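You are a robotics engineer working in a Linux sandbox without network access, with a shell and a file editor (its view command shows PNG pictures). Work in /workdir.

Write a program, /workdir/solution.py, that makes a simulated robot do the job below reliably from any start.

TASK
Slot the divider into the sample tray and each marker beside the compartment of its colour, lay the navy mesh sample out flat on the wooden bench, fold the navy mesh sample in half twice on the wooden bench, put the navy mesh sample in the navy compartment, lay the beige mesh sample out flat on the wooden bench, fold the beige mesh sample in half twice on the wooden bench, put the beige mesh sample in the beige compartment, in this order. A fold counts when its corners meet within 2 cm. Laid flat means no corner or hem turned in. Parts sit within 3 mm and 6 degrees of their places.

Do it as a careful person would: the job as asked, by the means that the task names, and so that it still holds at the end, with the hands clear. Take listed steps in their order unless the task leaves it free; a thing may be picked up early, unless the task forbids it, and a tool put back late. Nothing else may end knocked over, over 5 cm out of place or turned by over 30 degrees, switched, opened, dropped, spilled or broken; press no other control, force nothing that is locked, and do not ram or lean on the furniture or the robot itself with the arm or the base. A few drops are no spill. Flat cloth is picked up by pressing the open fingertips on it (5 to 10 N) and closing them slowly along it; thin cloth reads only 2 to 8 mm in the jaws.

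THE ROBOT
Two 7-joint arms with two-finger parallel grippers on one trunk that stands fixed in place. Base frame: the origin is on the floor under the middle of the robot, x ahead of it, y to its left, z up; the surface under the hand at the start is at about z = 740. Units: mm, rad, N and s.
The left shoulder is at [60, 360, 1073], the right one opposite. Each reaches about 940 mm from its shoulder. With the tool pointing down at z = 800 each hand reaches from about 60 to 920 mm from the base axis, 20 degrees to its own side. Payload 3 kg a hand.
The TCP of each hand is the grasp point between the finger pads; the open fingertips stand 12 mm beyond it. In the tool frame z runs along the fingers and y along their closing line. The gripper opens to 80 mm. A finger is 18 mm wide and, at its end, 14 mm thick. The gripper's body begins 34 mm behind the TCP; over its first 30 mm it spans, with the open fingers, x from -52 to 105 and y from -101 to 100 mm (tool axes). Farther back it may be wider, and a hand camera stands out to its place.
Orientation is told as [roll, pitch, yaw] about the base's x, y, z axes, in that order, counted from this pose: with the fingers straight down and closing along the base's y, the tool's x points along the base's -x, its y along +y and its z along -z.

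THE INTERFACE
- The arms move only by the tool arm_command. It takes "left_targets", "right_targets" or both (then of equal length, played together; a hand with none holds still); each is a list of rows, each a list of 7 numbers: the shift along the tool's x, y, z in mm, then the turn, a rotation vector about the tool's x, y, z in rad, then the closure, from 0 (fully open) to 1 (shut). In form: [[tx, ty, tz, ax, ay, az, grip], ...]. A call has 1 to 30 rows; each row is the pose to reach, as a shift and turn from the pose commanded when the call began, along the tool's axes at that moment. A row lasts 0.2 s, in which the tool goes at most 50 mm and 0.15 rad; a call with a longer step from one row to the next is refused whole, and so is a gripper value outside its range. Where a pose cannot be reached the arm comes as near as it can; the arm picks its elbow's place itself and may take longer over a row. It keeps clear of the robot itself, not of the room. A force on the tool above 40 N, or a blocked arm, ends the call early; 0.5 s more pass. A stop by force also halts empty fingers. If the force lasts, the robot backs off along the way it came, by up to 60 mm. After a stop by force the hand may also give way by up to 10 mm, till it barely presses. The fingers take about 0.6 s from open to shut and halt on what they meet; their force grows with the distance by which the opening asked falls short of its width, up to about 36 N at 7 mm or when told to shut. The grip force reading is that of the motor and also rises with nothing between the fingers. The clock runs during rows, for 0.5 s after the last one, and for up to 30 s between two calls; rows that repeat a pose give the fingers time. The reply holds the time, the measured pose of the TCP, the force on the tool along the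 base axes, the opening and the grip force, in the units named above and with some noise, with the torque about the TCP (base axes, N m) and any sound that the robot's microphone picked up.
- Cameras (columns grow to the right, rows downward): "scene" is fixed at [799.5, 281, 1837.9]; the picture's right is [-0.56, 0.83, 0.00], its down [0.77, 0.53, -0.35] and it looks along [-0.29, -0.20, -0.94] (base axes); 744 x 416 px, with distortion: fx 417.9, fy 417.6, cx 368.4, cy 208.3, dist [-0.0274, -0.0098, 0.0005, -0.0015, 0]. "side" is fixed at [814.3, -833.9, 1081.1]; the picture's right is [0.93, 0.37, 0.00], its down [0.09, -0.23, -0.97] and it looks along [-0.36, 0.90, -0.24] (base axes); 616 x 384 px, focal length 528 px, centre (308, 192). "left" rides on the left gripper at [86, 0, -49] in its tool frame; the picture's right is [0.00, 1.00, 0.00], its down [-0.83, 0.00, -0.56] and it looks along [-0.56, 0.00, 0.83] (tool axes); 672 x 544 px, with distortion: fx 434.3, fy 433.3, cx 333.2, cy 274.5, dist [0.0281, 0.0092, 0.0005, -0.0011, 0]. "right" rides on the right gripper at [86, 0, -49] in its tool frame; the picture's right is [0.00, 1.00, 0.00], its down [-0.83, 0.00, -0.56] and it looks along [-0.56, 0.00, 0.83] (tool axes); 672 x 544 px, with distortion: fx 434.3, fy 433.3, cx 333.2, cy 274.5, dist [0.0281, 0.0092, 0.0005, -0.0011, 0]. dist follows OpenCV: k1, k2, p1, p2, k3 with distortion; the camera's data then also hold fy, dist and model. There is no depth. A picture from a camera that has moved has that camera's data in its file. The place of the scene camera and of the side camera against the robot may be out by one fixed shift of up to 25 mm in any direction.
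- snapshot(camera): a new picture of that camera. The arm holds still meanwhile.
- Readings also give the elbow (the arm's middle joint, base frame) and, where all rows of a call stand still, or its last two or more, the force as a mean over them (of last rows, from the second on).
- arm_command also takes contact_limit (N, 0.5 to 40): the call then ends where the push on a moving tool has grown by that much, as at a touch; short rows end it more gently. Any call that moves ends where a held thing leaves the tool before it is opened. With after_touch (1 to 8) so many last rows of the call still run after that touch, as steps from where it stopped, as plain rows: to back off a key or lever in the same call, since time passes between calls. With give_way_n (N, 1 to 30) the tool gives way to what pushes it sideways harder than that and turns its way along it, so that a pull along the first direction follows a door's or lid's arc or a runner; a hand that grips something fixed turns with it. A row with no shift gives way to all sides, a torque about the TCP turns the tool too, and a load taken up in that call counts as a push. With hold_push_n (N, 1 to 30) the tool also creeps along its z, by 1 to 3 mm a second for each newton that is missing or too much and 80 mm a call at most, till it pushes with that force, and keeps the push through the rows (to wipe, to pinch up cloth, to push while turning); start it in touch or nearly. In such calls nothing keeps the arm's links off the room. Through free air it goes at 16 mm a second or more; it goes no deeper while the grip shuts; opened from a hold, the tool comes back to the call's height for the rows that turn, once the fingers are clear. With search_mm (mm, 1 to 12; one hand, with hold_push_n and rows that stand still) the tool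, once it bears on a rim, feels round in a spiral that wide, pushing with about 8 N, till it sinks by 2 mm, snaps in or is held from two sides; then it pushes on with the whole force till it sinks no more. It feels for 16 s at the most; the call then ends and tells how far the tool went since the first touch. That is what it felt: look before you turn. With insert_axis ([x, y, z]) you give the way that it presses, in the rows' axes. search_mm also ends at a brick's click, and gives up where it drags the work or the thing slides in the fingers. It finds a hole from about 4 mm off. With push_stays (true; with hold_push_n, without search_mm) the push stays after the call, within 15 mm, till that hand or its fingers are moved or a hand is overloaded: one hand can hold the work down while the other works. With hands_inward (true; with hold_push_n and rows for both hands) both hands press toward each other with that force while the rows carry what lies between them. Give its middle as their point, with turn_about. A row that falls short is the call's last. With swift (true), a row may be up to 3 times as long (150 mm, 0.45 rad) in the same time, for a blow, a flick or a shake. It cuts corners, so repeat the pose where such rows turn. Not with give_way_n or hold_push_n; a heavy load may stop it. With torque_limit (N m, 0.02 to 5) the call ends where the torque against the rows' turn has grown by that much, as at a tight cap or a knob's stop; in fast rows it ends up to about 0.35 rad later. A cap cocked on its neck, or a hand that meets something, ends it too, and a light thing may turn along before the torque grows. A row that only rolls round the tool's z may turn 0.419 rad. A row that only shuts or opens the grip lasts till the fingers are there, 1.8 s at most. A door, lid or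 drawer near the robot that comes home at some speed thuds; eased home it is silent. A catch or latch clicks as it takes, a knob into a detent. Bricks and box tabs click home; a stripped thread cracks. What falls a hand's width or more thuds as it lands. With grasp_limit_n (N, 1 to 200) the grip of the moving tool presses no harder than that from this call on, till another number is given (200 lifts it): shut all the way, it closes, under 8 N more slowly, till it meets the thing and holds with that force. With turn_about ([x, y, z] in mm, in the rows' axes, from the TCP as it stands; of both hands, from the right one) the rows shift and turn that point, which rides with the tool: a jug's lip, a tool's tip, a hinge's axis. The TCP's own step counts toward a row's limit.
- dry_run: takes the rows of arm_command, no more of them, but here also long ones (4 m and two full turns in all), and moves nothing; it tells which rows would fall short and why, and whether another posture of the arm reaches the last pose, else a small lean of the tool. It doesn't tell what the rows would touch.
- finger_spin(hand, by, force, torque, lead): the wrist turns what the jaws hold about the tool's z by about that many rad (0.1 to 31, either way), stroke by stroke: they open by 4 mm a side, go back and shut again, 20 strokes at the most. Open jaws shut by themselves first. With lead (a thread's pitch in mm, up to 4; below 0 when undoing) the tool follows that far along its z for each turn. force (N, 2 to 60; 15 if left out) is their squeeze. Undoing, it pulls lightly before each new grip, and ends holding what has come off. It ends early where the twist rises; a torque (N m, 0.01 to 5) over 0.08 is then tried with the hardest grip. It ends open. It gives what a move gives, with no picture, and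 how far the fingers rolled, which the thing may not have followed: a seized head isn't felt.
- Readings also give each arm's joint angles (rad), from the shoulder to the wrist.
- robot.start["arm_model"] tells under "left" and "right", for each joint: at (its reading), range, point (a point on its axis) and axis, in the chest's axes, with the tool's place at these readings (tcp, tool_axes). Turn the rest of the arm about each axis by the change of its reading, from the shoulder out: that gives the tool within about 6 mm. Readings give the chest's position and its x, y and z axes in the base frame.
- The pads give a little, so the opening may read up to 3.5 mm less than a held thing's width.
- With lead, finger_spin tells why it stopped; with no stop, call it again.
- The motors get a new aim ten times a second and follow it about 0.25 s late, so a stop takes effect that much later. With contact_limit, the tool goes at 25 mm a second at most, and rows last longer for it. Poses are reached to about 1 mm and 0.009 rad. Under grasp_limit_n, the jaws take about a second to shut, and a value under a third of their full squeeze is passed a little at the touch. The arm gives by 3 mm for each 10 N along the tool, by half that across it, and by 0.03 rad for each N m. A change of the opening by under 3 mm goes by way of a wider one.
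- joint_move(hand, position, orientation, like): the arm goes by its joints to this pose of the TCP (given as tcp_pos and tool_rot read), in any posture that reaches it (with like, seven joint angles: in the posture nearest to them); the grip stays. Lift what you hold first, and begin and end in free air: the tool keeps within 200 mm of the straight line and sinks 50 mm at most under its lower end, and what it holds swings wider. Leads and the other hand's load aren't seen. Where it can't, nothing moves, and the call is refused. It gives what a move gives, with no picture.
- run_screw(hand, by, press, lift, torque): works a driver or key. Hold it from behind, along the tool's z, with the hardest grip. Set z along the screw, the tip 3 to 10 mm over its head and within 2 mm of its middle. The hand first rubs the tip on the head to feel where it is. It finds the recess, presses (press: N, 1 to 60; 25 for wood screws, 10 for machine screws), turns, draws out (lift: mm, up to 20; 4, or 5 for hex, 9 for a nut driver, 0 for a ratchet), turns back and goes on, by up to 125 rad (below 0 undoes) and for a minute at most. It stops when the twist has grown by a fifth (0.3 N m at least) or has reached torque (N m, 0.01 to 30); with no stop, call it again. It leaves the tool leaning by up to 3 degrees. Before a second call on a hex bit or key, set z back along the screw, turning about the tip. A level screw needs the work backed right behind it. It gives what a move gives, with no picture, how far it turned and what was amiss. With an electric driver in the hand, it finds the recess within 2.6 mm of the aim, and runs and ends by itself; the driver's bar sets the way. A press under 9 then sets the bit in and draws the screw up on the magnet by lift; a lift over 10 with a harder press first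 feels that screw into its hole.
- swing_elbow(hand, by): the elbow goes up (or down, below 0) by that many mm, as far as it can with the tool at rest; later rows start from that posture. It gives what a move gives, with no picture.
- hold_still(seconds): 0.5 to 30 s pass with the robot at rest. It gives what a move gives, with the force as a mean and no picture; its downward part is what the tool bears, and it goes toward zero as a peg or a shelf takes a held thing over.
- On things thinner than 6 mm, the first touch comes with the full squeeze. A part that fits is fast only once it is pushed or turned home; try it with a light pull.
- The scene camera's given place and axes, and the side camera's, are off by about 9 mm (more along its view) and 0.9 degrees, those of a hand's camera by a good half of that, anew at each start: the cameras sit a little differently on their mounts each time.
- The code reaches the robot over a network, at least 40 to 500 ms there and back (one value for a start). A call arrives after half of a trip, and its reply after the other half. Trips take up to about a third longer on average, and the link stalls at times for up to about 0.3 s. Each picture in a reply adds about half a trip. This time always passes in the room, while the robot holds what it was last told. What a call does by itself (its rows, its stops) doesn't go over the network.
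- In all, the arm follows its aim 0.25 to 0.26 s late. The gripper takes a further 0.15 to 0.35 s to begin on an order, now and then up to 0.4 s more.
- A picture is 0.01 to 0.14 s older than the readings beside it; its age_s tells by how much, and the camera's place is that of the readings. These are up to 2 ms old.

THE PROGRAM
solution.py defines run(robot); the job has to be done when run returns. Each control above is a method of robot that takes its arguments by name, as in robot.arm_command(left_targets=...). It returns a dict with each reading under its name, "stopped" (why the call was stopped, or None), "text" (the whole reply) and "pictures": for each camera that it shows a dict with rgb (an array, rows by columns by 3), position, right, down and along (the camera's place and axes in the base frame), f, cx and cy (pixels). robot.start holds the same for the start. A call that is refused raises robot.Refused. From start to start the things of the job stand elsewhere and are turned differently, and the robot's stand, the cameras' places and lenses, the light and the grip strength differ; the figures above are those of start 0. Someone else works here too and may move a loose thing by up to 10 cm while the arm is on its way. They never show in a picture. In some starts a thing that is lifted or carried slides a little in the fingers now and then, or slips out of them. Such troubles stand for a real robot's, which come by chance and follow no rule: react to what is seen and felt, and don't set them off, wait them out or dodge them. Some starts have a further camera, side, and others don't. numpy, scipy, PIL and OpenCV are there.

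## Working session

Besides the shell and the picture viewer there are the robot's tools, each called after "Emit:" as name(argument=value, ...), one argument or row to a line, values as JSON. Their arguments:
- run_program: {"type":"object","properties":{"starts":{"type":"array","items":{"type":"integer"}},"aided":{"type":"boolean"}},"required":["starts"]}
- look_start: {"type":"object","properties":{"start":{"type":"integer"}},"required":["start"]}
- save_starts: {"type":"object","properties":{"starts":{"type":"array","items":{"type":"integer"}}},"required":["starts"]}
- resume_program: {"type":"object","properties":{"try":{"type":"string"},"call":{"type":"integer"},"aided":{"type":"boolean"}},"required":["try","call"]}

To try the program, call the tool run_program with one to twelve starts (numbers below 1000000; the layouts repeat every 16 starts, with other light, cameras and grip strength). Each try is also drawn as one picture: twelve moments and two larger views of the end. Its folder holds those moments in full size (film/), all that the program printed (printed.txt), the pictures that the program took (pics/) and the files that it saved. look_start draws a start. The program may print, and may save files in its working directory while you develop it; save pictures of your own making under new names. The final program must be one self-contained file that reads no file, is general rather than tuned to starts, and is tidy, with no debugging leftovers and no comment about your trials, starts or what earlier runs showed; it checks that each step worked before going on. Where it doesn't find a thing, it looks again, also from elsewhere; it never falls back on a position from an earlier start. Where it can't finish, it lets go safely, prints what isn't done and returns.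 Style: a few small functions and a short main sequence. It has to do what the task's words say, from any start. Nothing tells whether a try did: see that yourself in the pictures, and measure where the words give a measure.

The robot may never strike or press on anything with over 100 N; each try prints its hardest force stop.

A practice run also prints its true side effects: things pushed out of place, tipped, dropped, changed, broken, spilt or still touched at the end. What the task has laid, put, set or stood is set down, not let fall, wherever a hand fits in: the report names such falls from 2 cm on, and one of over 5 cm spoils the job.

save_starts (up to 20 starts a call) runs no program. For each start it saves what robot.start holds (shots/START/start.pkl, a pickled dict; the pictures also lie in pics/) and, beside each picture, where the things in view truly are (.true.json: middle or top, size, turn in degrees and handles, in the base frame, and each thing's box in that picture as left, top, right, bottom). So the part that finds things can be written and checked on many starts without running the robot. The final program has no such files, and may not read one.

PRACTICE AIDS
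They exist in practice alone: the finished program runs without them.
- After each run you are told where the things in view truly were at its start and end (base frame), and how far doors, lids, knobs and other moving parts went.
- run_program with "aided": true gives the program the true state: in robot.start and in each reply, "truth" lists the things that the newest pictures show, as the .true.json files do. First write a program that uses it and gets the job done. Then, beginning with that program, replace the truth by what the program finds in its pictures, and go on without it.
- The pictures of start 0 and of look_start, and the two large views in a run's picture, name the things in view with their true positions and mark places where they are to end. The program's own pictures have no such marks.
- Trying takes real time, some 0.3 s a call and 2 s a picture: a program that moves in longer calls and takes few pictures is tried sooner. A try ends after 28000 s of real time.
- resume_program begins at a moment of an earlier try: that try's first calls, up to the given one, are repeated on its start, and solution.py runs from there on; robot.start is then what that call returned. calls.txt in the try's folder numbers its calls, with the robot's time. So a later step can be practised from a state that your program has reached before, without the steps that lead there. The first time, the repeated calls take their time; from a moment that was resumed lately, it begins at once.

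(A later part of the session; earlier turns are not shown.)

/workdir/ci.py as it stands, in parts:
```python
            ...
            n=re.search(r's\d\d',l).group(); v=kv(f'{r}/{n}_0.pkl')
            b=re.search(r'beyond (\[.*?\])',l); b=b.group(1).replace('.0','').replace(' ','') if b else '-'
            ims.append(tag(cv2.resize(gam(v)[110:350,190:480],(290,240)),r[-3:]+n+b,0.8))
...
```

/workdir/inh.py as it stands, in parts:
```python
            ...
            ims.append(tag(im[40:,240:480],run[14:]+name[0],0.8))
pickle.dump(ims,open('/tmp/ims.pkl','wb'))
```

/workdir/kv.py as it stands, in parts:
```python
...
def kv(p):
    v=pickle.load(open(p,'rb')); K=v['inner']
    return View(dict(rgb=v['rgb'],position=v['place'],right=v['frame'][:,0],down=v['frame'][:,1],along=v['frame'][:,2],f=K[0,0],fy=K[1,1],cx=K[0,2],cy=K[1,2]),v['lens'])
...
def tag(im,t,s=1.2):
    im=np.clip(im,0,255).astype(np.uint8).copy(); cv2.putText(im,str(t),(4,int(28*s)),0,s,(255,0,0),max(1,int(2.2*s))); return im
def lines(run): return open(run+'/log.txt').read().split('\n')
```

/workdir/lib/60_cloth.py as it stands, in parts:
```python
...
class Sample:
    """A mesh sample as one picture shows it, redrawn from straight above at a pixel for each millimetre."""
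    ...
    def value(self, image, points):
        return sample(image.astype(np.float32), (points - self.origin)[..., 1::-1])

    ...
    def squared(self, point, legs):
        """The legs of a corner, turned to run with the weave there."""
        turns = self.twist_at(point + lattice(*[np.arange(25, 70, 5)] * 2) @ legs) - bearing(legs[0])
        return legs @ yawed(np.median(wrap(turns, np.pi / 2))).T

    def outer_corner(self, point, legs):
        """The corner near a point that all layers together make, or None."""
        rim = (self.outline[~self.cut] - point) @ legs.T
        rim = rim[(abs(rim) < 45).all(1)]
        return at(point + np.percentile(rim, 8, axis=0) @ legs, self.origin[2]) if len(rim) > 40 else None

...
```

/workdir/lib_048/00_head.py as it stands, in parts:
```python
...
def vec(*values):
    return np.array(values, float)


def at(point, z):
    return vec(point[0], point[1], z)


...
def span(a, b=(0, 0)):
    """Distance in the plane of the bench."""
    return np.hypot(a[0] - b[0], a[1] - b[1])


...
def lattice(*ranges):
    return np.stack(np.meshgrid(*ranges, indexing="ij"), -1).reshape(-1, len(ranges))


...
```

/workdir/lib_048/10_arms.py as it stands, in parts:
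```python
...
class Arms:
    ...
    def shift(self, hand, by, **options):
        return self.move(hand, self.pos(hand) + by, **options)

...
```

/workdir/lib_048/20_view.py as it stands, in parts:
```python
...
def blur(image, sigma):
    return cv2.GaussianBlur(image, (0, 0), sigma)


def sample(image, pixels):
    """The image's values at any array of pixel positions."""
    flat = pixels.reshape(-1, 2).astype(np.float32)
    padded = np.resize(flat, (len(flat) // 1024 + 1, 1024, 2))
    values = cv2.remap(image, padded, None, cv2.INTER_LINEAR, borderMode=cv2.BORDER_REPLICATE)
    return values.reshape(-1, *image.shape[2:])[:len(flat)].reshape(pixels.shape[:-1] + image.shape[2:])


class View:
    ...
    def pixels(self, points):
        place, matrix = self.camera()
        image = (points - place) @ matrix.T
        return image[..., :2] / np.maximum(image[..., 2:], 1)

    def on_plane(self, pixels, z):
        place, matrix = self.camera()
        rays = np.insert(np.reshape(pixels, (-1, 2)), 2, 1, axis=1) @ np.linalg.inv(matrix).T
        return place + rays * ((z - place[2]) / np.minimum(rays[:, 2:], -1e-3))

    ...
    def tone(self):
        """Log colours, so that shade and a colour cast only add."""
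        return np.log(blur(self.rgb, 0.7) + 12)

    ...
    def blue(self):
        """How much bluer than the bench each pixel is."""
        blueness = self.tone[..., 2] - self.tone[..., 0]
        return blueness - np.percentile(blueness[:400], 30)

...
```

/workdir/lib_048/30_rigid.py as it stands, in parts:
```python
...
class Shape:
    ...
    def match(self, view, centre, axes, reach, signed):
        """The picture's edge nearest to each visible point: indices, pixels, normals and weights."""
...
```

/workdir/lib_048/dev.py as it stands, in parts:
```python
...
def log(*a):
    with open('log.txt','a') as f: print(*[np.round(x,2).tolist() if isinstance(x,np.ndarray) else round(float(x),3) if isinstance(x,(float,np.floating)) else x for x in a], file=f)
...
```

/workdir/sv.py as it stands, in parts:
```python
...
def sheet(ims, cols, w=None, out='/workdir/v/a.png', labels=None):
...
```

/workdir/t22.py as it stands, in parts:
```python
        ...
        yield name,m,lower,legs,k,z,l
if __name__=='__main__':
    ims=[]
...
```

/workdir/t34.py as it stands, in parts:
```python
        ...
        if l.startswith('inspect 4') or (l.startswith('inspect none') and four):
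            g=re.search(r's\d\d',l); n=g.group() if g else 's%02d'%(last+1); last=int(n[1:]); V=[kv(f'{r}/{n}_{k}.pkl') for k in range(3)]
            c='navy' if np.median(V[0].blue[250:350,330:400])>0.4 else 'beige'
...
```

```bash
cd /workdir; cat sv.py; cat lib/20_view.py; cat > t38.py <<'E'
# seam maps of 4-layer close-ups
exec(open('kv.py').read()); import sys
def seams(m, legs, point):
    """patch in legs coordinates at 0.5 mm; residual against the periodic neighbours"""
    s = np.arange(-30, 70, 0.5); pts = at(point, m.origin[2]) + lattice(s, s) @ legs
    v = m.views[0]; px = v.pixels(pts).reshape(len(s), len(s), 2).astype(np.float32)
    rgb = cv2.remap(v.rgb.astype(np.float32), px, None, cv2.INTER_CUBIC)
    g = np.log((np.clip(rgb, 0, 255) + 12) / (280 - np.clip(rgb, 0, 255))).mean(2)
    h = m.value(m.height, pts).reshape(len(s), -1)
    out = []
    for ax in (0, 1):
        res = []
        for p in np.arange(9.5, 13.1, 0.5):
            sh = lambda d: ndimage.shift(g, (d, 0) if ax == 0 else (0, d), order=1, mode='nearest')
            d = g - sh(-p); d = d - cv2.GaussianBlur(d, (0, 0), 5)
            res.append(cv2.GaussianBlur(d * d, (0, 0), sigmaX=6 if ax == 0 else 1.5, sigmaY=1.5 if ax == 0 else 6))
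        out.append(np.sqrt(np.min(res, 0)))
    c = (g - cv2.GaussianBlur(g, (0, 0), 5))[130:, 130:].std()
    return g, h, out, c
if __name__ == '__main__':
  ims = []
  for r in sorted(glob.glob('runs/048_*') + glob.glob('runs/050_*')):
    for l in lines(r):
        if re.match(r'inspect (none )?4', l):
            n = re.search(r's\d\d', l).group()
            V = [kv(f'{r}/{n}_{k}.pkl') for k in range(3)]; c = 'navy' if np.median(V[0].blue[250:350, 330:400]) > 0.4 else 'beige'
            z = 757.; spot = V[0].on_plane(V[0].inner[:2, 2] - [0, 57], z)[0]
            m = Sample(V, c, spot, 110, z)
            if not m.area: continue
            legs = m.squared(spot - [20, 20, 0], np.eye(3)[:2])
            g, h, out, c = seams(m, legs, spot - [20, 20, 0])
            a = np.clip((g - g[130:, 130:].mean()) / c * 25 + 128, 0, 255)
            b = np.dstack([np.clip(out[0] / c * 200, 0, 255), np.clip(out[1] / c * 200, 0, 255), 0 * g])
            hh = cv2.applyColorMap((np.clip((h - 742) / 36, 0, 1) * 255).astype(np.uint8), cv2.COLORMAP_TURBO)[..., ::-1]
            bb = re.search(r'beyond (\[.*?\])', l); bb = bb.group(1).replace('.0', '').replace(' ', '') if bb else '-'
            ims.append(tag(np.hstack([np.dstack([a] * 3), b, hh]), r[-3:] + n + bb, 0.6))
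  pickle.dump(ims, open('/tmp/ims.pkl', 'wb'))
  sheet(ims[:21], 3, w=600); print(len(ims))
E
time python3 t38.py
```

```text
import pickle, glob, sys, numpy as np, cv2
src = ''.join(open(f).read() for f in sorted(glob.glob('/workdir/lib/[0-8]*.py')))
exec(src); log = lambda *a: None
def load(path):
    d = pickle.load(open(path,'rb')); out = {}; lens = {'left': np.zeros(6), 'right': np.zeros(6)}
    for k, v in d.items():
        if k == 'truth' or v is None: out[k] = v; continue
        K=v['inner']; w = View(dict(rgb=v['rgb'],position=v['place'],right=v['frame'][:,0],down=v['frame'][:,1],along=v['frame'][:,2],f=K[0,0],fy=K[1,1],cx=K[0,2],cy=K[1,2],dist=v['dist']),None)
        w.lens = lens['left' if k[:2] in ('lt','lp','na','be') or k=='ovL' else 'right']; out[k] = w
    out['lens'] = lens
    return out
SV = {int(p.split('start')[1].split('/')[0]): p for p in glob.glob('/workdir/runs/024_*/survey.pkl')}
def sheet(ims, cols, w=None, out='/workdir/v/a.png', labels=None):
    ims = [np.clip(i,0,255).astype(np.uint8) for i in ims]
    ims = [cv2.cvtColor(i, cv2.COLOR_GRAY2RGB) if i.ndim==2 else i for i in ims]
    if w: ims = [cv2.resize(i,(w,int(i.shape[0]*w/i.shape[1])),interpolation=cv2.INTER_AREA if w<i.shape[1] else cv2.INTER_CUBIC) for i in ims]
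    H = max(i.shape[0] for i in ims); W = max(i.shape[1] for i in ims); rows = -(-len(ims)//cols)
    S = np.zeros((rows*H, cols*W, 3), np.uint8)
    for k,i in enumerate(ims):
        y,x = k//cols*H, k%cols*W; S[y:y+i.shape[0], x:x+i.shape[1]] = i
        if labels: cv2.putText(S,str(labels[k]),(x+3,y+14),0,0.5,(255,0,0),1)
    cv2.imwrite(out, S[...,::-1])
def loadc(s):
    d=load(SV[s]); tray,lens=pickle.load(open('/workdir/calib.pkl','rb'))[s]
    for h in lens: d['lens'][h][:]=lens[h]
    d['tray']=tray
    return d
import json
def pv(path, lens):
    j=json.load(open(path[:-4]+'.json')); j=j.get('camera',j) if isinstance(j.get('camera'),dict) else j
    j['rgb']=cv2.imread(path)[...,::-1]; return View(j,lens)
def calib(run):
    lens=np.zeros(6); P=sorted(glob.glob(run+'/pics/*_right.png'))[1:]; V=[pv(p,lens) for p in P]
    pose=tray_in(V[0]); views=V[:4]
    seeds = [TRAY.fit([view], *TRAY.hunt([view], pose[0][None], pose[1][None], [10, 10, 6, .02, .02, .03]), range(6), signed=True) for view in views]
    tray = TRAY.fit(views, at(pose[0], BENCH), yawed(bearing(pose[1][:, 0])), [0, 1, 5], [lens], True, seeds)
    return V, tray
def draw(m):
    t=m.tone; im=np.clip((280*np.exp(t)-12)/(1+np.exp(t)),0,255); im=np.clip((im-im[m.seen].mean())*1.3+140,0,255).astype(np.uint8); im[~m.seen]//=3
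    P=lambda p:(int(round(p[1]-m.origin[1])),int(round(p[0]-m.origin[0])))
    if m.area:
        for p in m.outline[::2]: im[P(p)[::-1]]=(255,0,0)
    for c in m.corners:
        for l in c.legs: cv2.line(im,P(c.point),P(c.point+l*c.clear),(0,255,0),1)
        cv2.putText(im,str(int(c.clear)),P(c.point+c.legs.sum(0)*25),0,0.6,(255,255,0),2)
    return im
# ---------------------------------------------------------------- pictures

def blur(image, sigma):
    return cv2.GaussianBlur(image, (0, 0), sigma)


def sample(image, pixels):
    """The image's values at any array of pixel positions."""
    flat = pixels.reshape(-1, 2).astype(np.float32)
    padded = np.resize(flat, (len(flat) // 1024 + 1, 1024, 2))
    values = cv2.remap(image, padded, None, cv2.INTER_LINEAR, borderMode=cv2.BORDER_REPLICATE)
    return values.reshape(-1, *image.shape[2:])[:len(flat)].reshape(pixels.shape[:-1] + image.shape[2:])


class View:
    """A hand's picture with its camera; lens is the camera's turn and shift on its mount."""

    def __init__(self, picture, lens):
        self.lens = lens
        self.place = np.array(picture["position"], float)
        self.frame = np.array([picture["right"], picture["down"], picture["along"]], float).T
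        self.inner = np.array([[picture["f"], 0, picture["cx"]],
                               [0, picture.get("fy", picture["f"]), picture["cy"]], [0, 0, 1]])
        rgb = np.asarray(picture["rgb"], np.float32)
        source, _ = cv2.initUndistortRectifyMap(self.inner, np.array(picture.get("dist", [0] * 5), float), None,
                                                self.inner, rgb.shape[1::-1], cv2.CV_32FC2)
        self.rgb = np.clip(cv2.remap(rgb, source, None, cv2.INTER_CUBIC, borderMode=cv2.BORDER_REPLICATE), 0, 255)

    def camera(self):
        """The camera's place, and the matrix that turns a line of sight into a pixel."""
        return self.place + self.frame @ self.lens[3:], self.inner @ (self.frame @ spin(self.lens[:3])).T

    def pixels(self, points):
        place, matrix = self.camera()
        image = (points - place) @ matrix.T
        return image[..., :2] / np.maximum(image[..., 2:], 1)

    def on_plane(self, pixels, z):
        place, matrix = self.camera()
        rays = np.insert(np.reshape(pixels, (-1, 2)), 2, 1, axis=1) @ np.linalg.inv(matrix).T
        return place + rays * ((z - place[2]) / np.minimum(rays[:, 2:], -1e-3))

    def shows(self, pixels):
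        """Which pixels lie in the picture and above the fingers."""
        u, v = pixels[..., 0], pixels[..., 1]
        return (u > 3) & (u < self.rgb.shape[1] - 4) & (v > 3) & (v < self.inner[1, 2] + 0.29 * self.inner[1, 1])

    @cached_property
    def tone(self):
        """Log colours, so that shade and a colour cast only add."""
        return np.log(blur(self.rgb, 0.7) + 12)

    @cached_property
    def grain(self):
        """The direction of edges at a fine and a coarse scale, as vectors of the doubled angle."""
        colours = np.dstack([self.tone, 3.5 * self.rosy]).astype(np.float32)
        gx, gy = (cv2.Sobel(colours, -1, *order, scale=1 / 8) for order in ((1, 0), (0, 1)))
        xx, xy, yy = (gx * gx).sum(2), (gx * gy).sum(2), (gy * gy).sum(2)
        field = np.dstack([xx - yy, 2 * xy]) / (xx + yy + 0.012 ** 2 + 4 * np.median(xx + yy))[..., None]
        return blur(field, 0.8), blur(field, 3)

    @cached_property
    def detail(self):
        """The fine pattern alone, brought to one contrast wherever there is any."""
        grey = self.tone.mean(2)
        grey = grey - blur(grey, 3)
        power = blur(grey ** 2, 6)
        return grey / np.sqrt(power + 3 * np.percentile(power[:400], 10) + 1e-6)

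    @cached_property
    def blue(self):
        """How much bluer than the bench each pixel is."""
        blueness = self.tone[..., 2] - self.tone[..., 0]
        return blueness - np.percentile(blueness[:400], 30)

    @cached_property
    def light(self):
        """How much brighter than the bench each pixel is."""
        return self.tone[..., 1] - np.percentile(self.tone[:400, :, 1], 60)

    @cached_property
    def rosy(self):
        """How much less green than the bench each pixel is, against its red and blue."""
        rosiness = blur(self.tone[..., 0] + self.tone[..., 2] - 2 * self.tone[..., 1], 0.8)
        return rosiness - np.percentile(rosiness[:400], 60)

    @cached_property
    def brown(self):
        """From 0 to 1: how surely each pixel is the divider's dark brown, and not shaded wood."""
        return np.clip(12 * self.rosy - self.light - 0.7, 0, 1) * (self.light < -0.1) * (self.blue < 0.6)

    def cloth_at_fingers(self):
        """Whether a pattern of dots shows beside a fingertip, so coarse that its cloth must hang from there."""
        grey, row = blur(self.tone.mean(2), 3.5), int(self.inner[1, 2] + 0.27 * self.inner[1, 1])
        xx, xy, yy = (cv2.Sobel(grey, -1, *order)[row - 30:row + 30] for order in ((2, 0), (1, 1), (0, 2)))
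        dotted = abs(abs(xx + yy) - np.hypot(xx - yy, 2 * xy))
        return max(np.percentile(dotted[:, left:left + 70], 40) for left in range(40, grey.shape[1] - 110, 15)) > 0.0055

    def room_at(self, spots):
        """How far each of these spots of the bench is from the nearest thing on it, or from what is out of sight."""
        slope = np.hypot(*(np.linalg.norm(cv2.Sobel(self.tone, -1, *order, scale=1 / 8), axis=2) for order in ((1, 0), (0, 1))))
        taken = (blur(slope, 1) > 0.035 + 2 * np.median(slope)) | (self.blue > 0.5)
        corner = spots.min(0) - [200, 200, 0]
        ground = lattice(*(np.arange(corner[k], spots[:, k].max() + 200, 2) for k in (0, 1)), [BENCH])
        pixels = self.pixels(ground)
        free = self.shows(pixels) & (sample(taken.astype(np.float32), pixels) < 0.5)
        room = 2 * ndimage.distance_transform_edt(free.reshape(len(np.unique(ground[:, 0])), -1))
        return room[tuple(((spots - corner)[:, :2] / 2).astype(int).T)]


28
real	0m7.262s
user	0m10.040s
sys	0m0.347s
```

View /workdir/v/a.png

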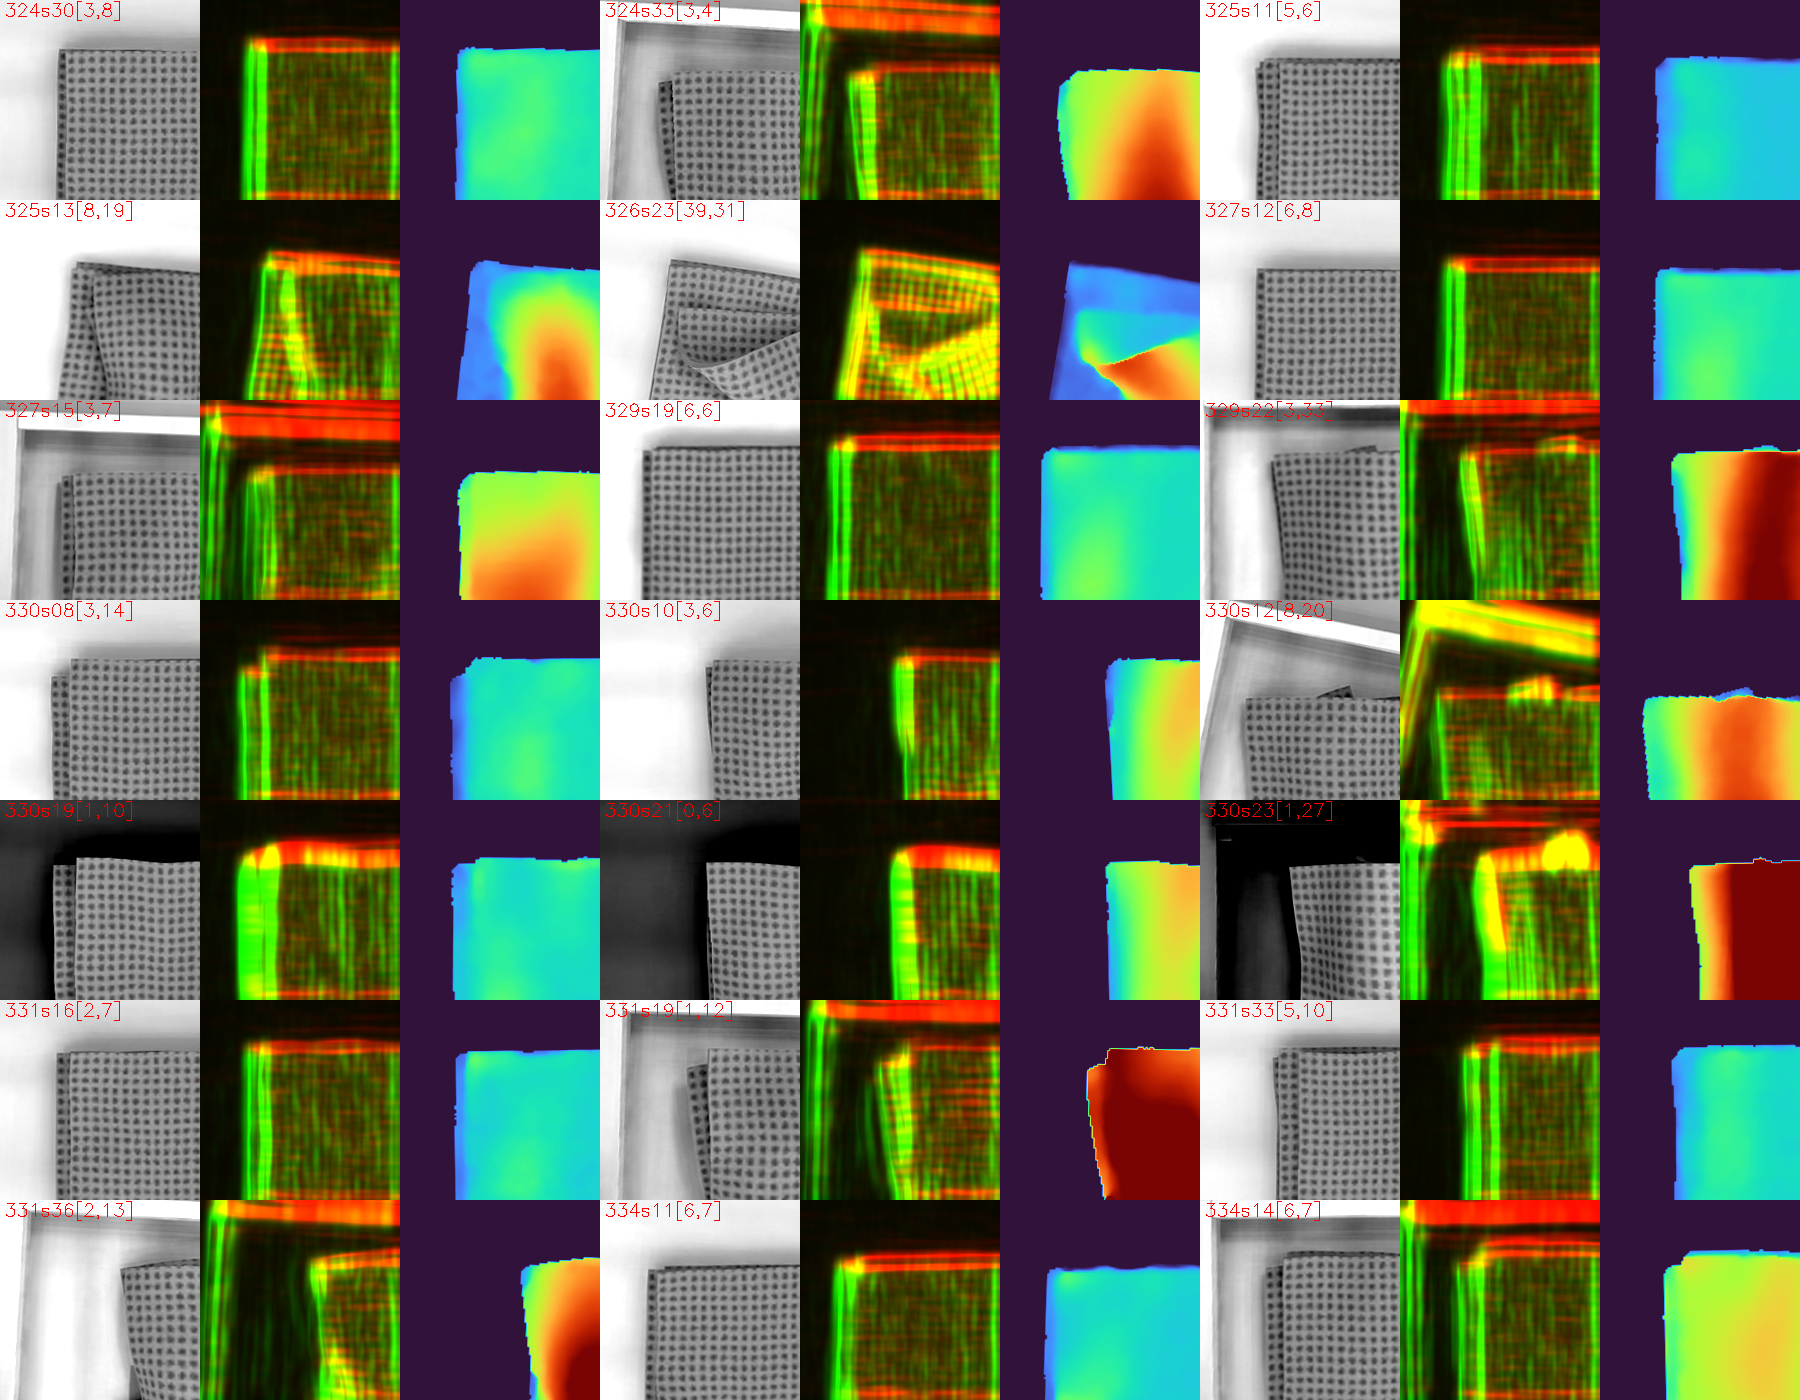

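```bash
cd /workdir; cat > t39.py <<'E'
exec(open('kv.py').read()); import sys
def top_corner(self, point, legs, dbg=None):
    steps, view = np.arange(-35, 90, 0.5), self.views[0]
    points, grey = at(point, self.origin[2]) + lattice(steps, steps).reshape(len(steps), -1, 2) @ legs, view.tone.mean(2)
    def pattern(shift):
        image = sample(grey, view.pixels(points + shift))
        return image - blur(image, 5)
    here, score, maps = pattern(0), 1, []
    contrast = np.median(blur(here ** 2, 6)[-110:, -110:])
    corners = lattice(*[np.arange(10, 170, 2)] * 2)
    for k in (0, 1):
        shifts = np.roll(lattice(np.arange(4.75, 6.8, 0.25), [-0.8, -0.4, 0, 0.4, 0.8]), k, 1) @ legs
        breaks = np.min([cv2.GaussianBlur((here - pattern(shift)) ** 2, (0, 0), np.roll([6, 2], k)[0], sigmaY=np.roll([6, 2], k)[1]) for shift in shifts], 0) / contrast
        maps.append(np.sqrt(breaks))
    return here / np.sqrt(contrast), maps
cases = []
for r in sorted(glob.glob('runs/046_*') + glob.glob('runs/048_*') + glob.glob('runs/050_*')):
    prev = None
    for l in lines(r):
        m = re.match(r'inspect (none )?([24])', l)
        if m and re.search(r's\d\d', l):
            lay = int(m.group(2)); right = lay == 4 or prev == 'L'; prev = 'R' if right else 'L'
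            bb = re.search(r'beyond (\[.*?\])', l); bb = bb.group(1).replace('.0', '').replace(' ', '') if bb else '-'
            cases.append((r, re.search(r's\d\d', l).group(), lay, right, bb))
        elif l.startswith('fold1'): prev = None
def load_case(r, n, lay, right):
    V = [kv(f'{r}/{n}_{k}.pkl') for k in range(3)]; c = 'navy' if np.median(V[0].blue[250:350, 310:360]) > 0.4 else 'beige'
    z = 740 + 3.6 * lay + 6 * (V[0].place[1] < -200 and lay == 4); spot = V[0].on_plane(V[0].inner[:2, 2] - [0, 57], z)[0]
    legs = np.eye(3)[:2] * [[1], [1 if right else -1]]
    return Sample(V, c, spot, 110, z), spot - 20 * legs.sum(0), legs
if __name__ == '__main__':
  ims = []
  for r, n, lay, right, bb in [c for c in cases if c[2] == 2 and '048' in c[0]][:40]:
    m, p, legs = load_case(r, n, lay, right)
    if not m.area: continue
    g, out = top_corner(m, p, legs)
    a = np.clip(g * 35 + 128, 0, 255); b = np.dstack([np.clip(out[0] * 250, 0, 255), np.clip(out[1] * 250, 0, 255), 0 * g])
    ims.append(tag(np.hstack([np.dstack([a] * 3), b]), r[-3:] + n + bb, 0.8))
  sheet(ims, 5, w=360); print(len(cases))
E
time python3 t39.py
```

```text
139
real	0m17.514s
user	0m21.631s
sys	0m0.347s
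```

View /workdir/v/a.png

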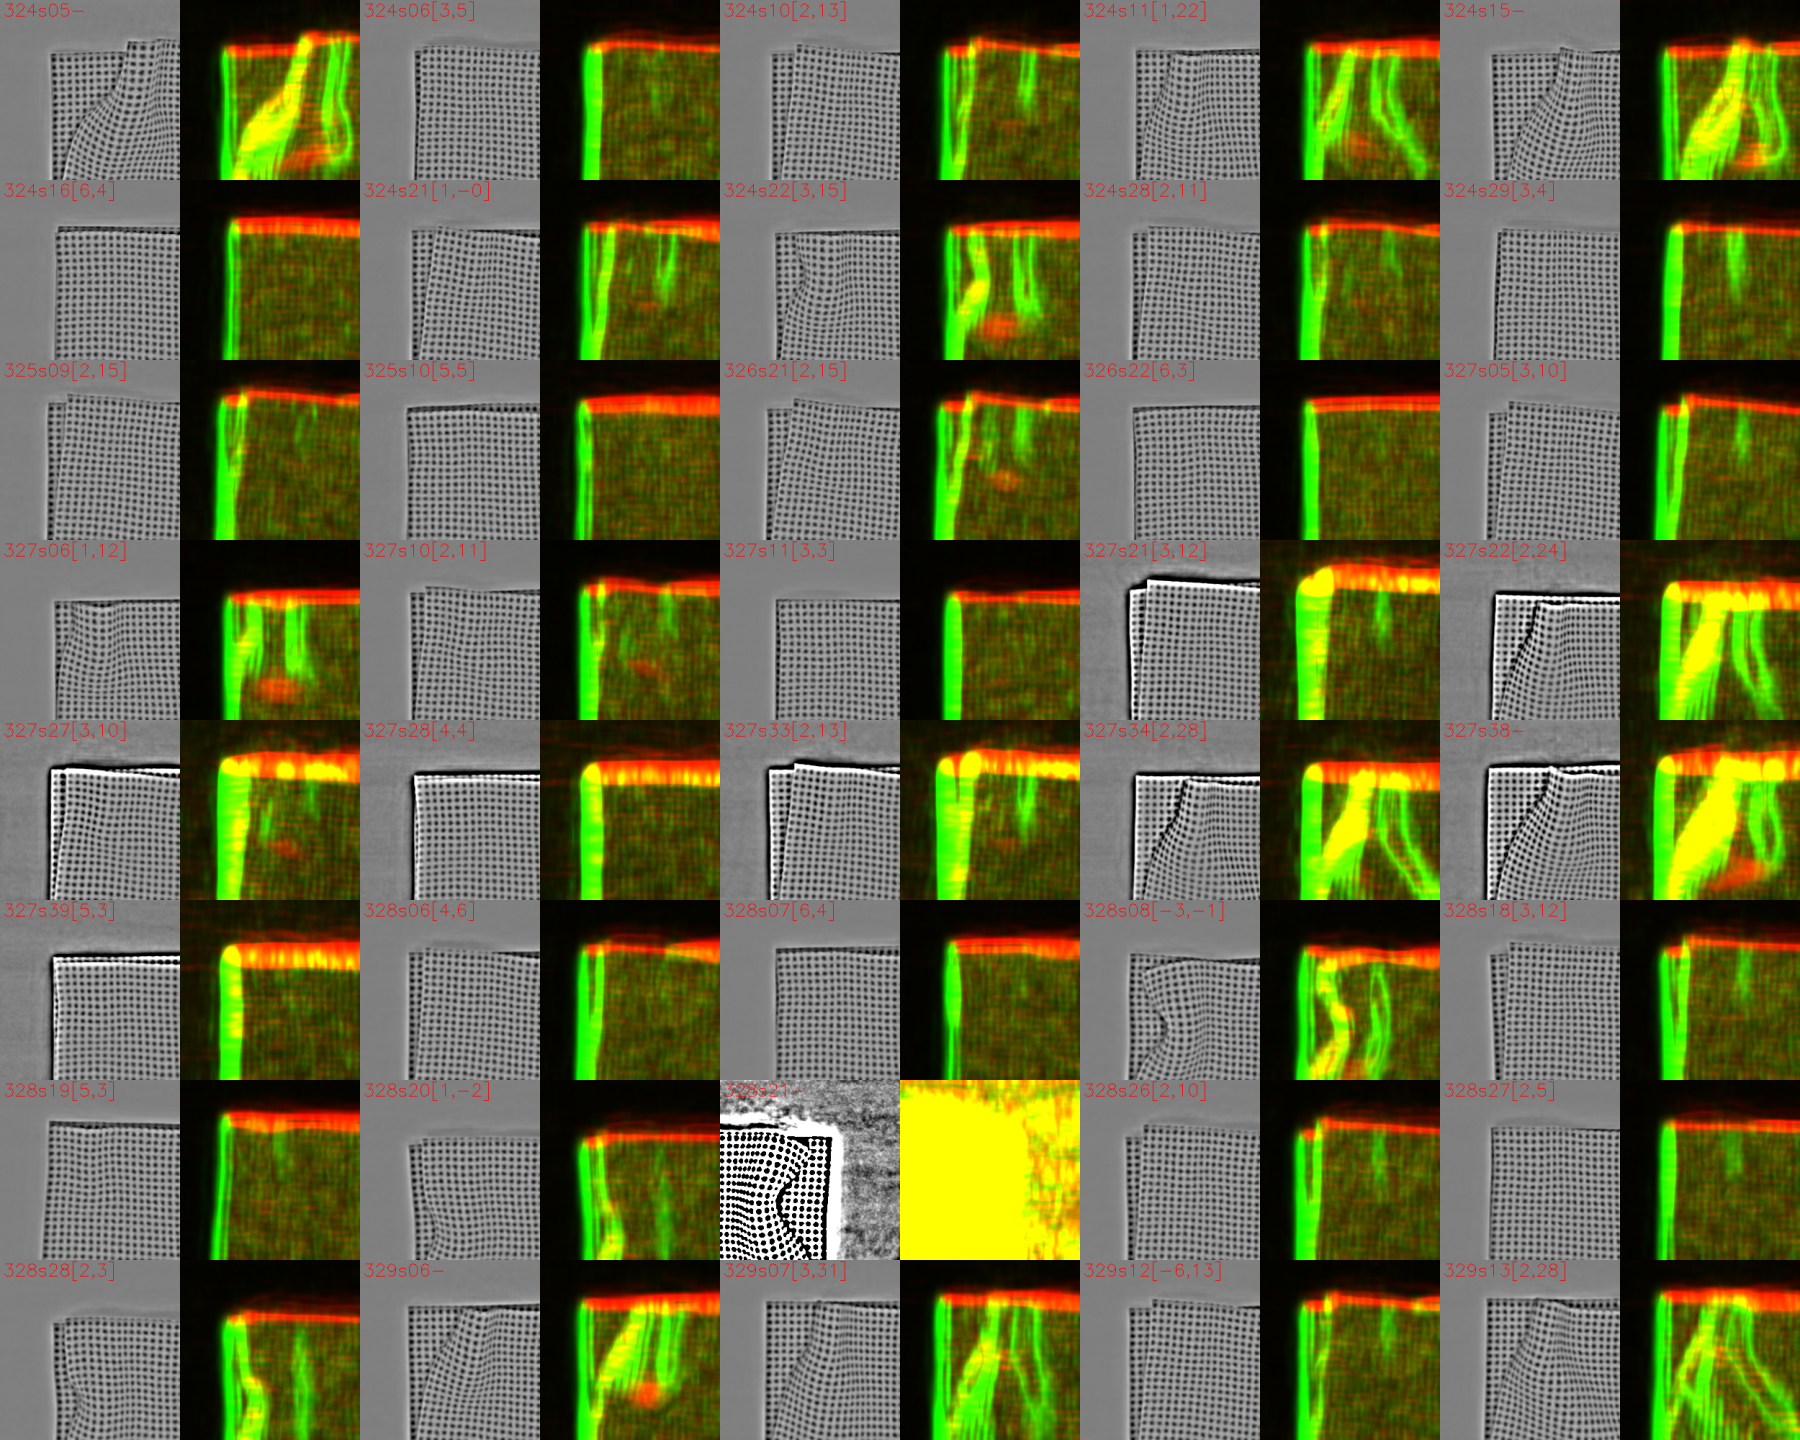

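```bash
cd /workdir; cat > t40.py <<'E'
exec(open('t39.py').read().split("if __name__")[0])
def top_corner(self, point, legs):
    steps, view = np.arange(-35, 90, 0.5), self.views[0]
    points, grey = at(point, self.origin[2]) + lattice(steps, steps).reshape(len(steps), -1, 2) @ legs, view.tone.mean(2)
    def pattern(shift):
        image = sample(grey, view.pixels(points + shift))
        return image - blur(image, 5)
    here, insets, score = pattern(0), lattice(*[np.arange(-25, 50)] * 2), 9
    for order in (1, -1):
        shifts = lattice(np.arange(4, 7, 0.25), np.arange(-2, 3) * 0.4) @ legs[::order]
        breaks = np.min([cv2.GaussianBlur((here - pattern(shift)) ** 2, (0, 0), (6, 2)[::order][0], sigmaY=(6, 2)[::order][1]) for shift in shifts], 0)
        breaks = np.sqrt(breaks / np.median(blur(here ** 2, 6)[-110:, -110:]))
        breaks = np.clip(breaks - np.median(breaks[-110:, -110:]), 0, 0.5)
        lines = np.arange(4, 37, 4)[:, None] * np.c_[np.linspace(-0.3, 0.3, 7), np.ones(7)][:, None, ::order]
        score = np.minimum(score, sample(breaks, 2 * (insets[:, None, None] + lines + 35)[..., ::-1]).mean(2).max(1))
    found = insets[score > TH]
    if not len(found): return None, here
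    return found[found.sum(1) > found.sum(1).max() - 3].mean(0), here
TH = 0.3
ims = []; rows = []
for r, n, lay, right, bb in cases:
    m, p, legs = load_case(r, n, lay, right)
    if not m.area: continue
    if lay == 4: legs = m.squared(p, legs)
    outer = m.outer_corner(p, legs)
    if outer is None: continue
    t, g = top_corner(m, p, legs); o = (outer - p) @ legs.T
    new = t - o if t is not None else vec(99, 99)
    old = np.array(eval(bb), float) if bb != '-' else vec(45, 45)
    rows.append((lay, *old, *new))
    a = np.dstack([np.clip(g / g[-110:, -110:].std() * 35 + 128, 0, 255)] * 3).astype(np.uint8).copy()
    if t is not None: cv2.circle(a, tuple(int(v) for v in 2 * (t[::-1] + 35)), 4, (255, 0, 0), -1)
    cv2.circle(a, tuple(int(v) for v in 2 * (o[::-1] + 35)), 3, (0, 255, 0), -1)
    if span(new, old - 3) > 7 or lay == 4: ims.append(tag(a[20:220, 20:220], r[-3:] + n + bb, 0.65))
rows = np.array(rows); print(len(rows), len(ims)); ok = np.hypot(*(rows[:, 3:] - rows[:, 1:3]).T) < 10
for lay in (2, 4): s = ok & (rows[:, 0] == lay); print(lay, s.sum(), (rows[s, 3:] - rows[s, 1:3]).mean(0), (rows[s, 3:] - rows[s, 1:3]).std(0))
sheet(ims, 10, w=170)
E
time python3 t40.py
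```

```text
135 133
2 58 [3.94956794 5.00735306] [2.35805545 1.92848288]
4 20 [2.65015137 3.65258762] [2.94982514 2.71757199]
real	1m14.215s
user	1m28.360s
sys	0m1.064s
```

View /workdir/v/a.png

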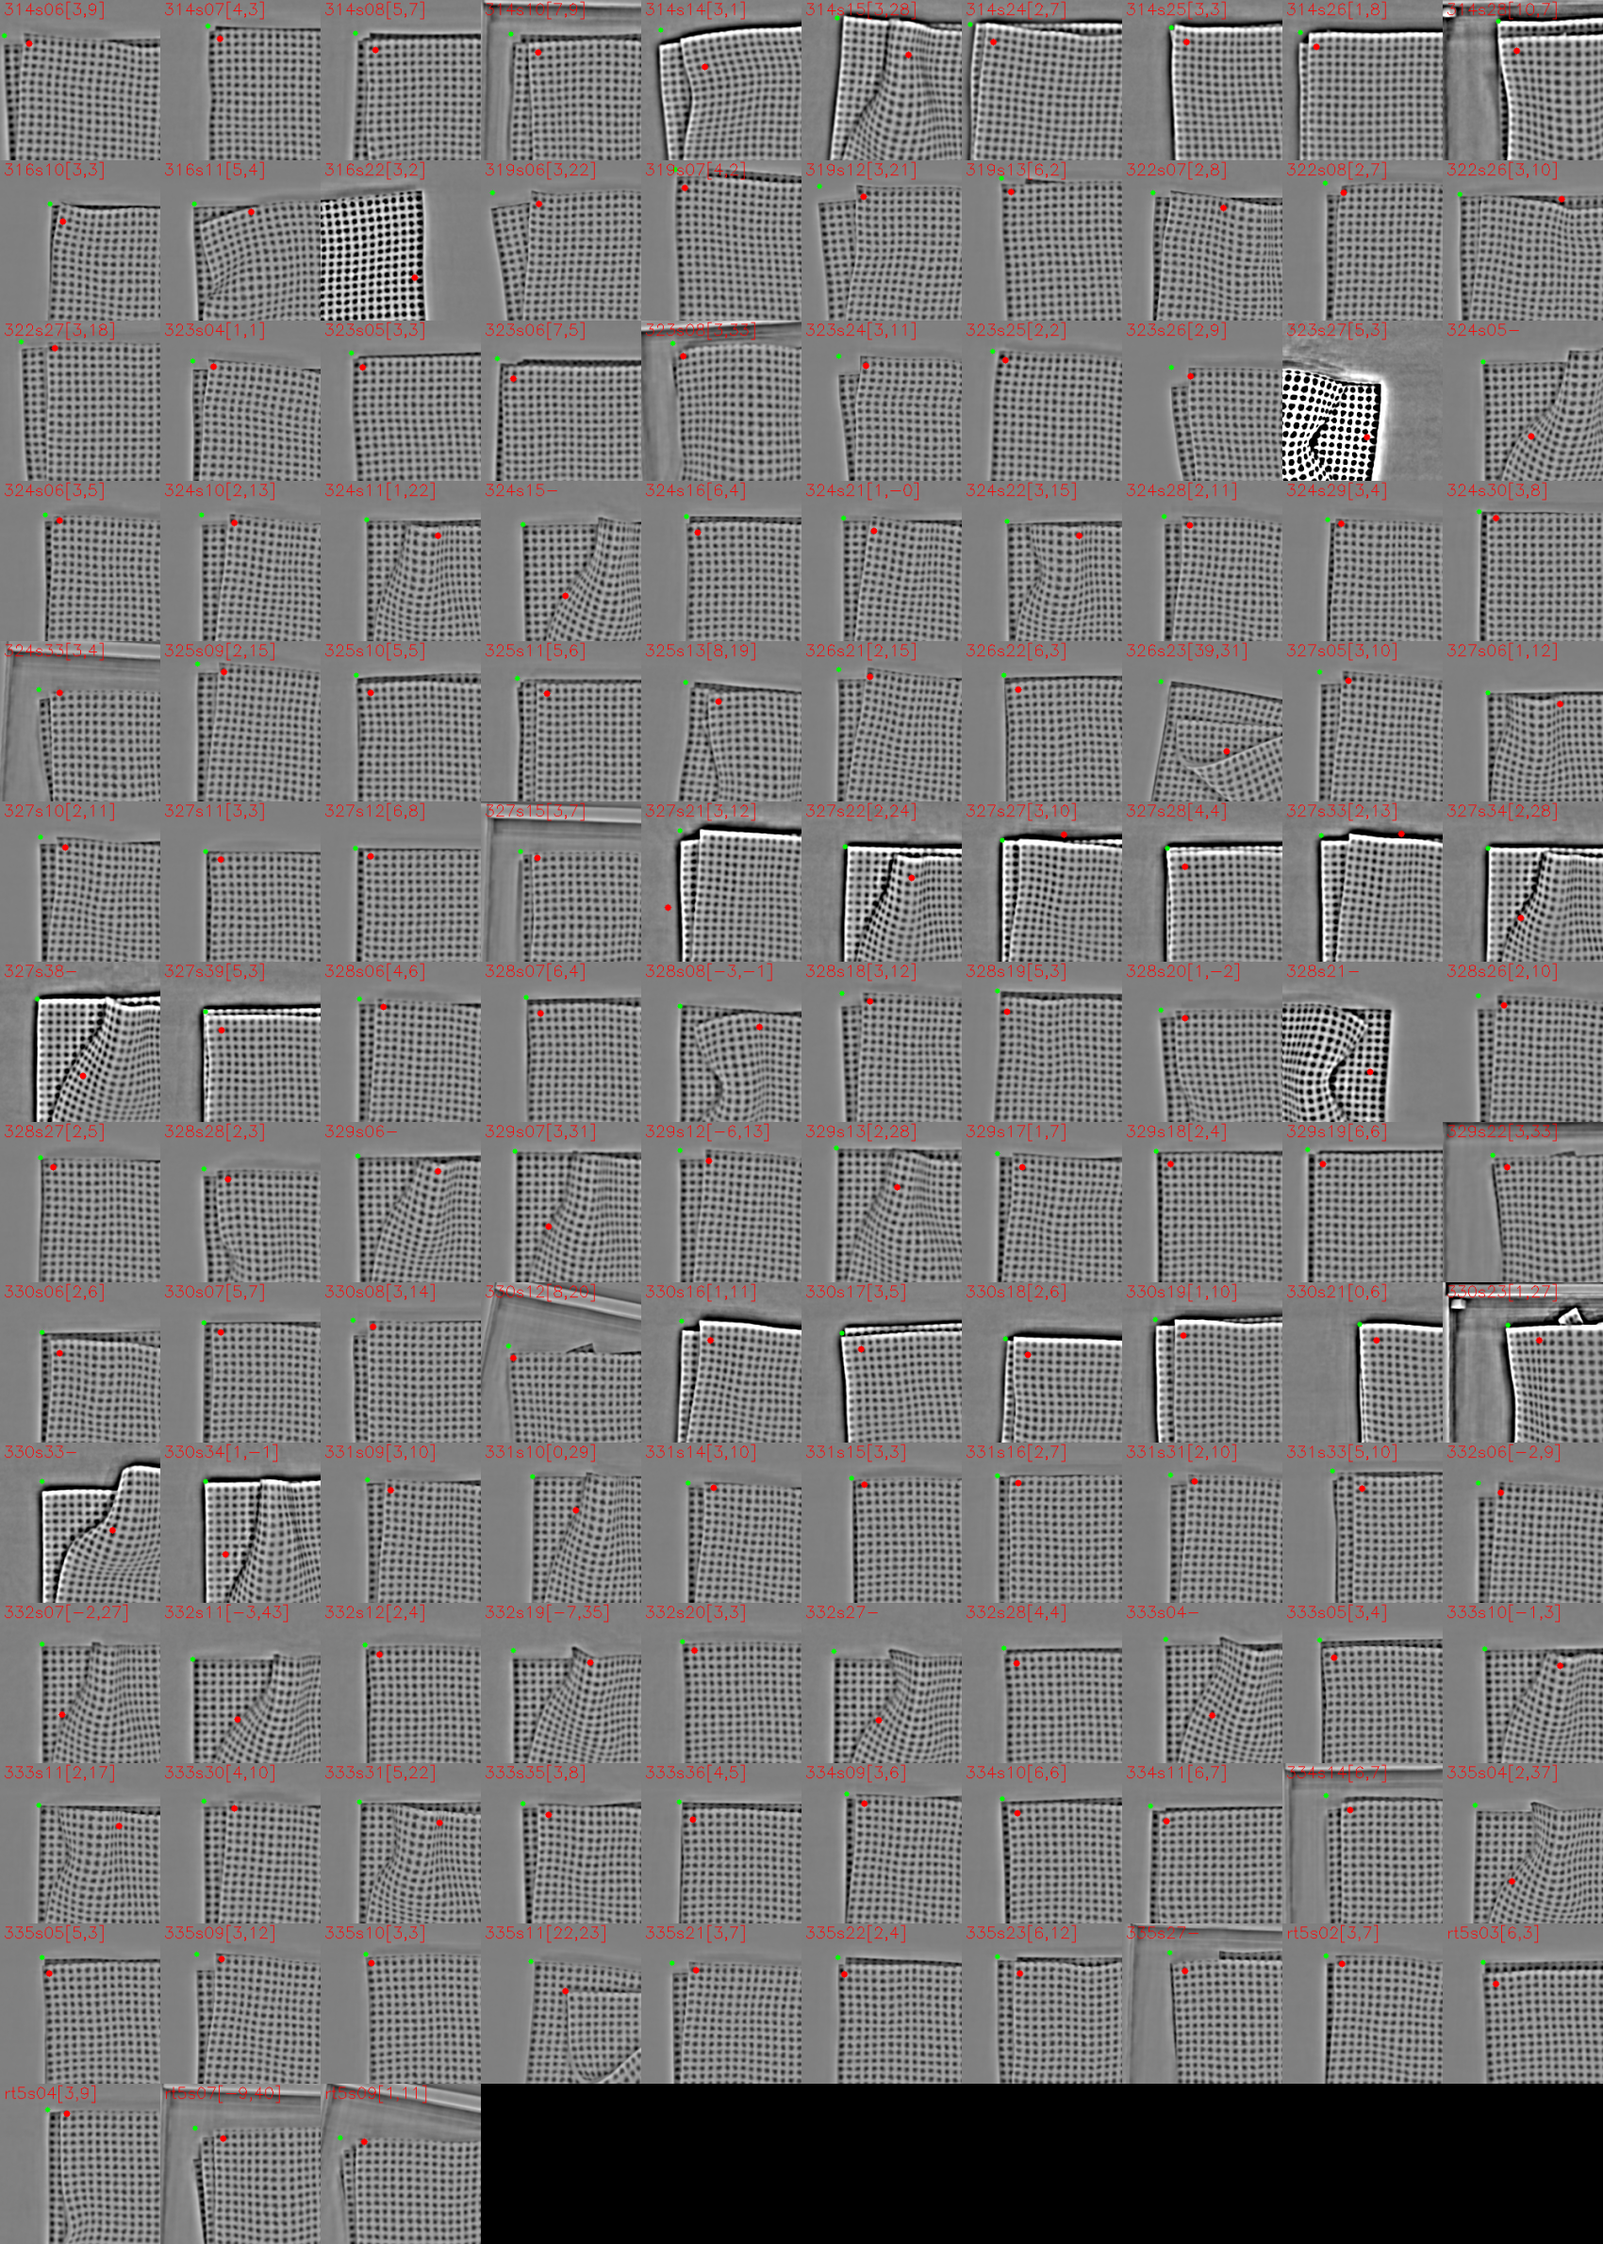

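```bash
cd /workdir; python3 - <<'E'
s=open('t40.py').read()
s=s.replace("breaks = np.clip(breaks - np.median(breaks[-110:, -110:]), 0, 0.5)","breaks = np.clip(breaks - np.median(breaks[-110:, -110:]), 0, 0.55)")
s=s.replace("TH = 0.3","TH = 0.46").replace("if span(new, old - 3) > 7 or lay == 4:","if span(new, old + 1.5) > 8:").replace("sheet(ims, 10, w=170)","sheet(ims, 10, w=140)")
open('t40.py','w').write(s)
E
time python3 t40.py
```

```text
135 39
2 74 [0.97899279 1.84479731] [2.66986682 3.28833437]
4 23 [0.48345404 0.88089873] [2.92694993 3.23666049]
real	1m17.591s
user	1m31.591s
sys	0m1.448s
```

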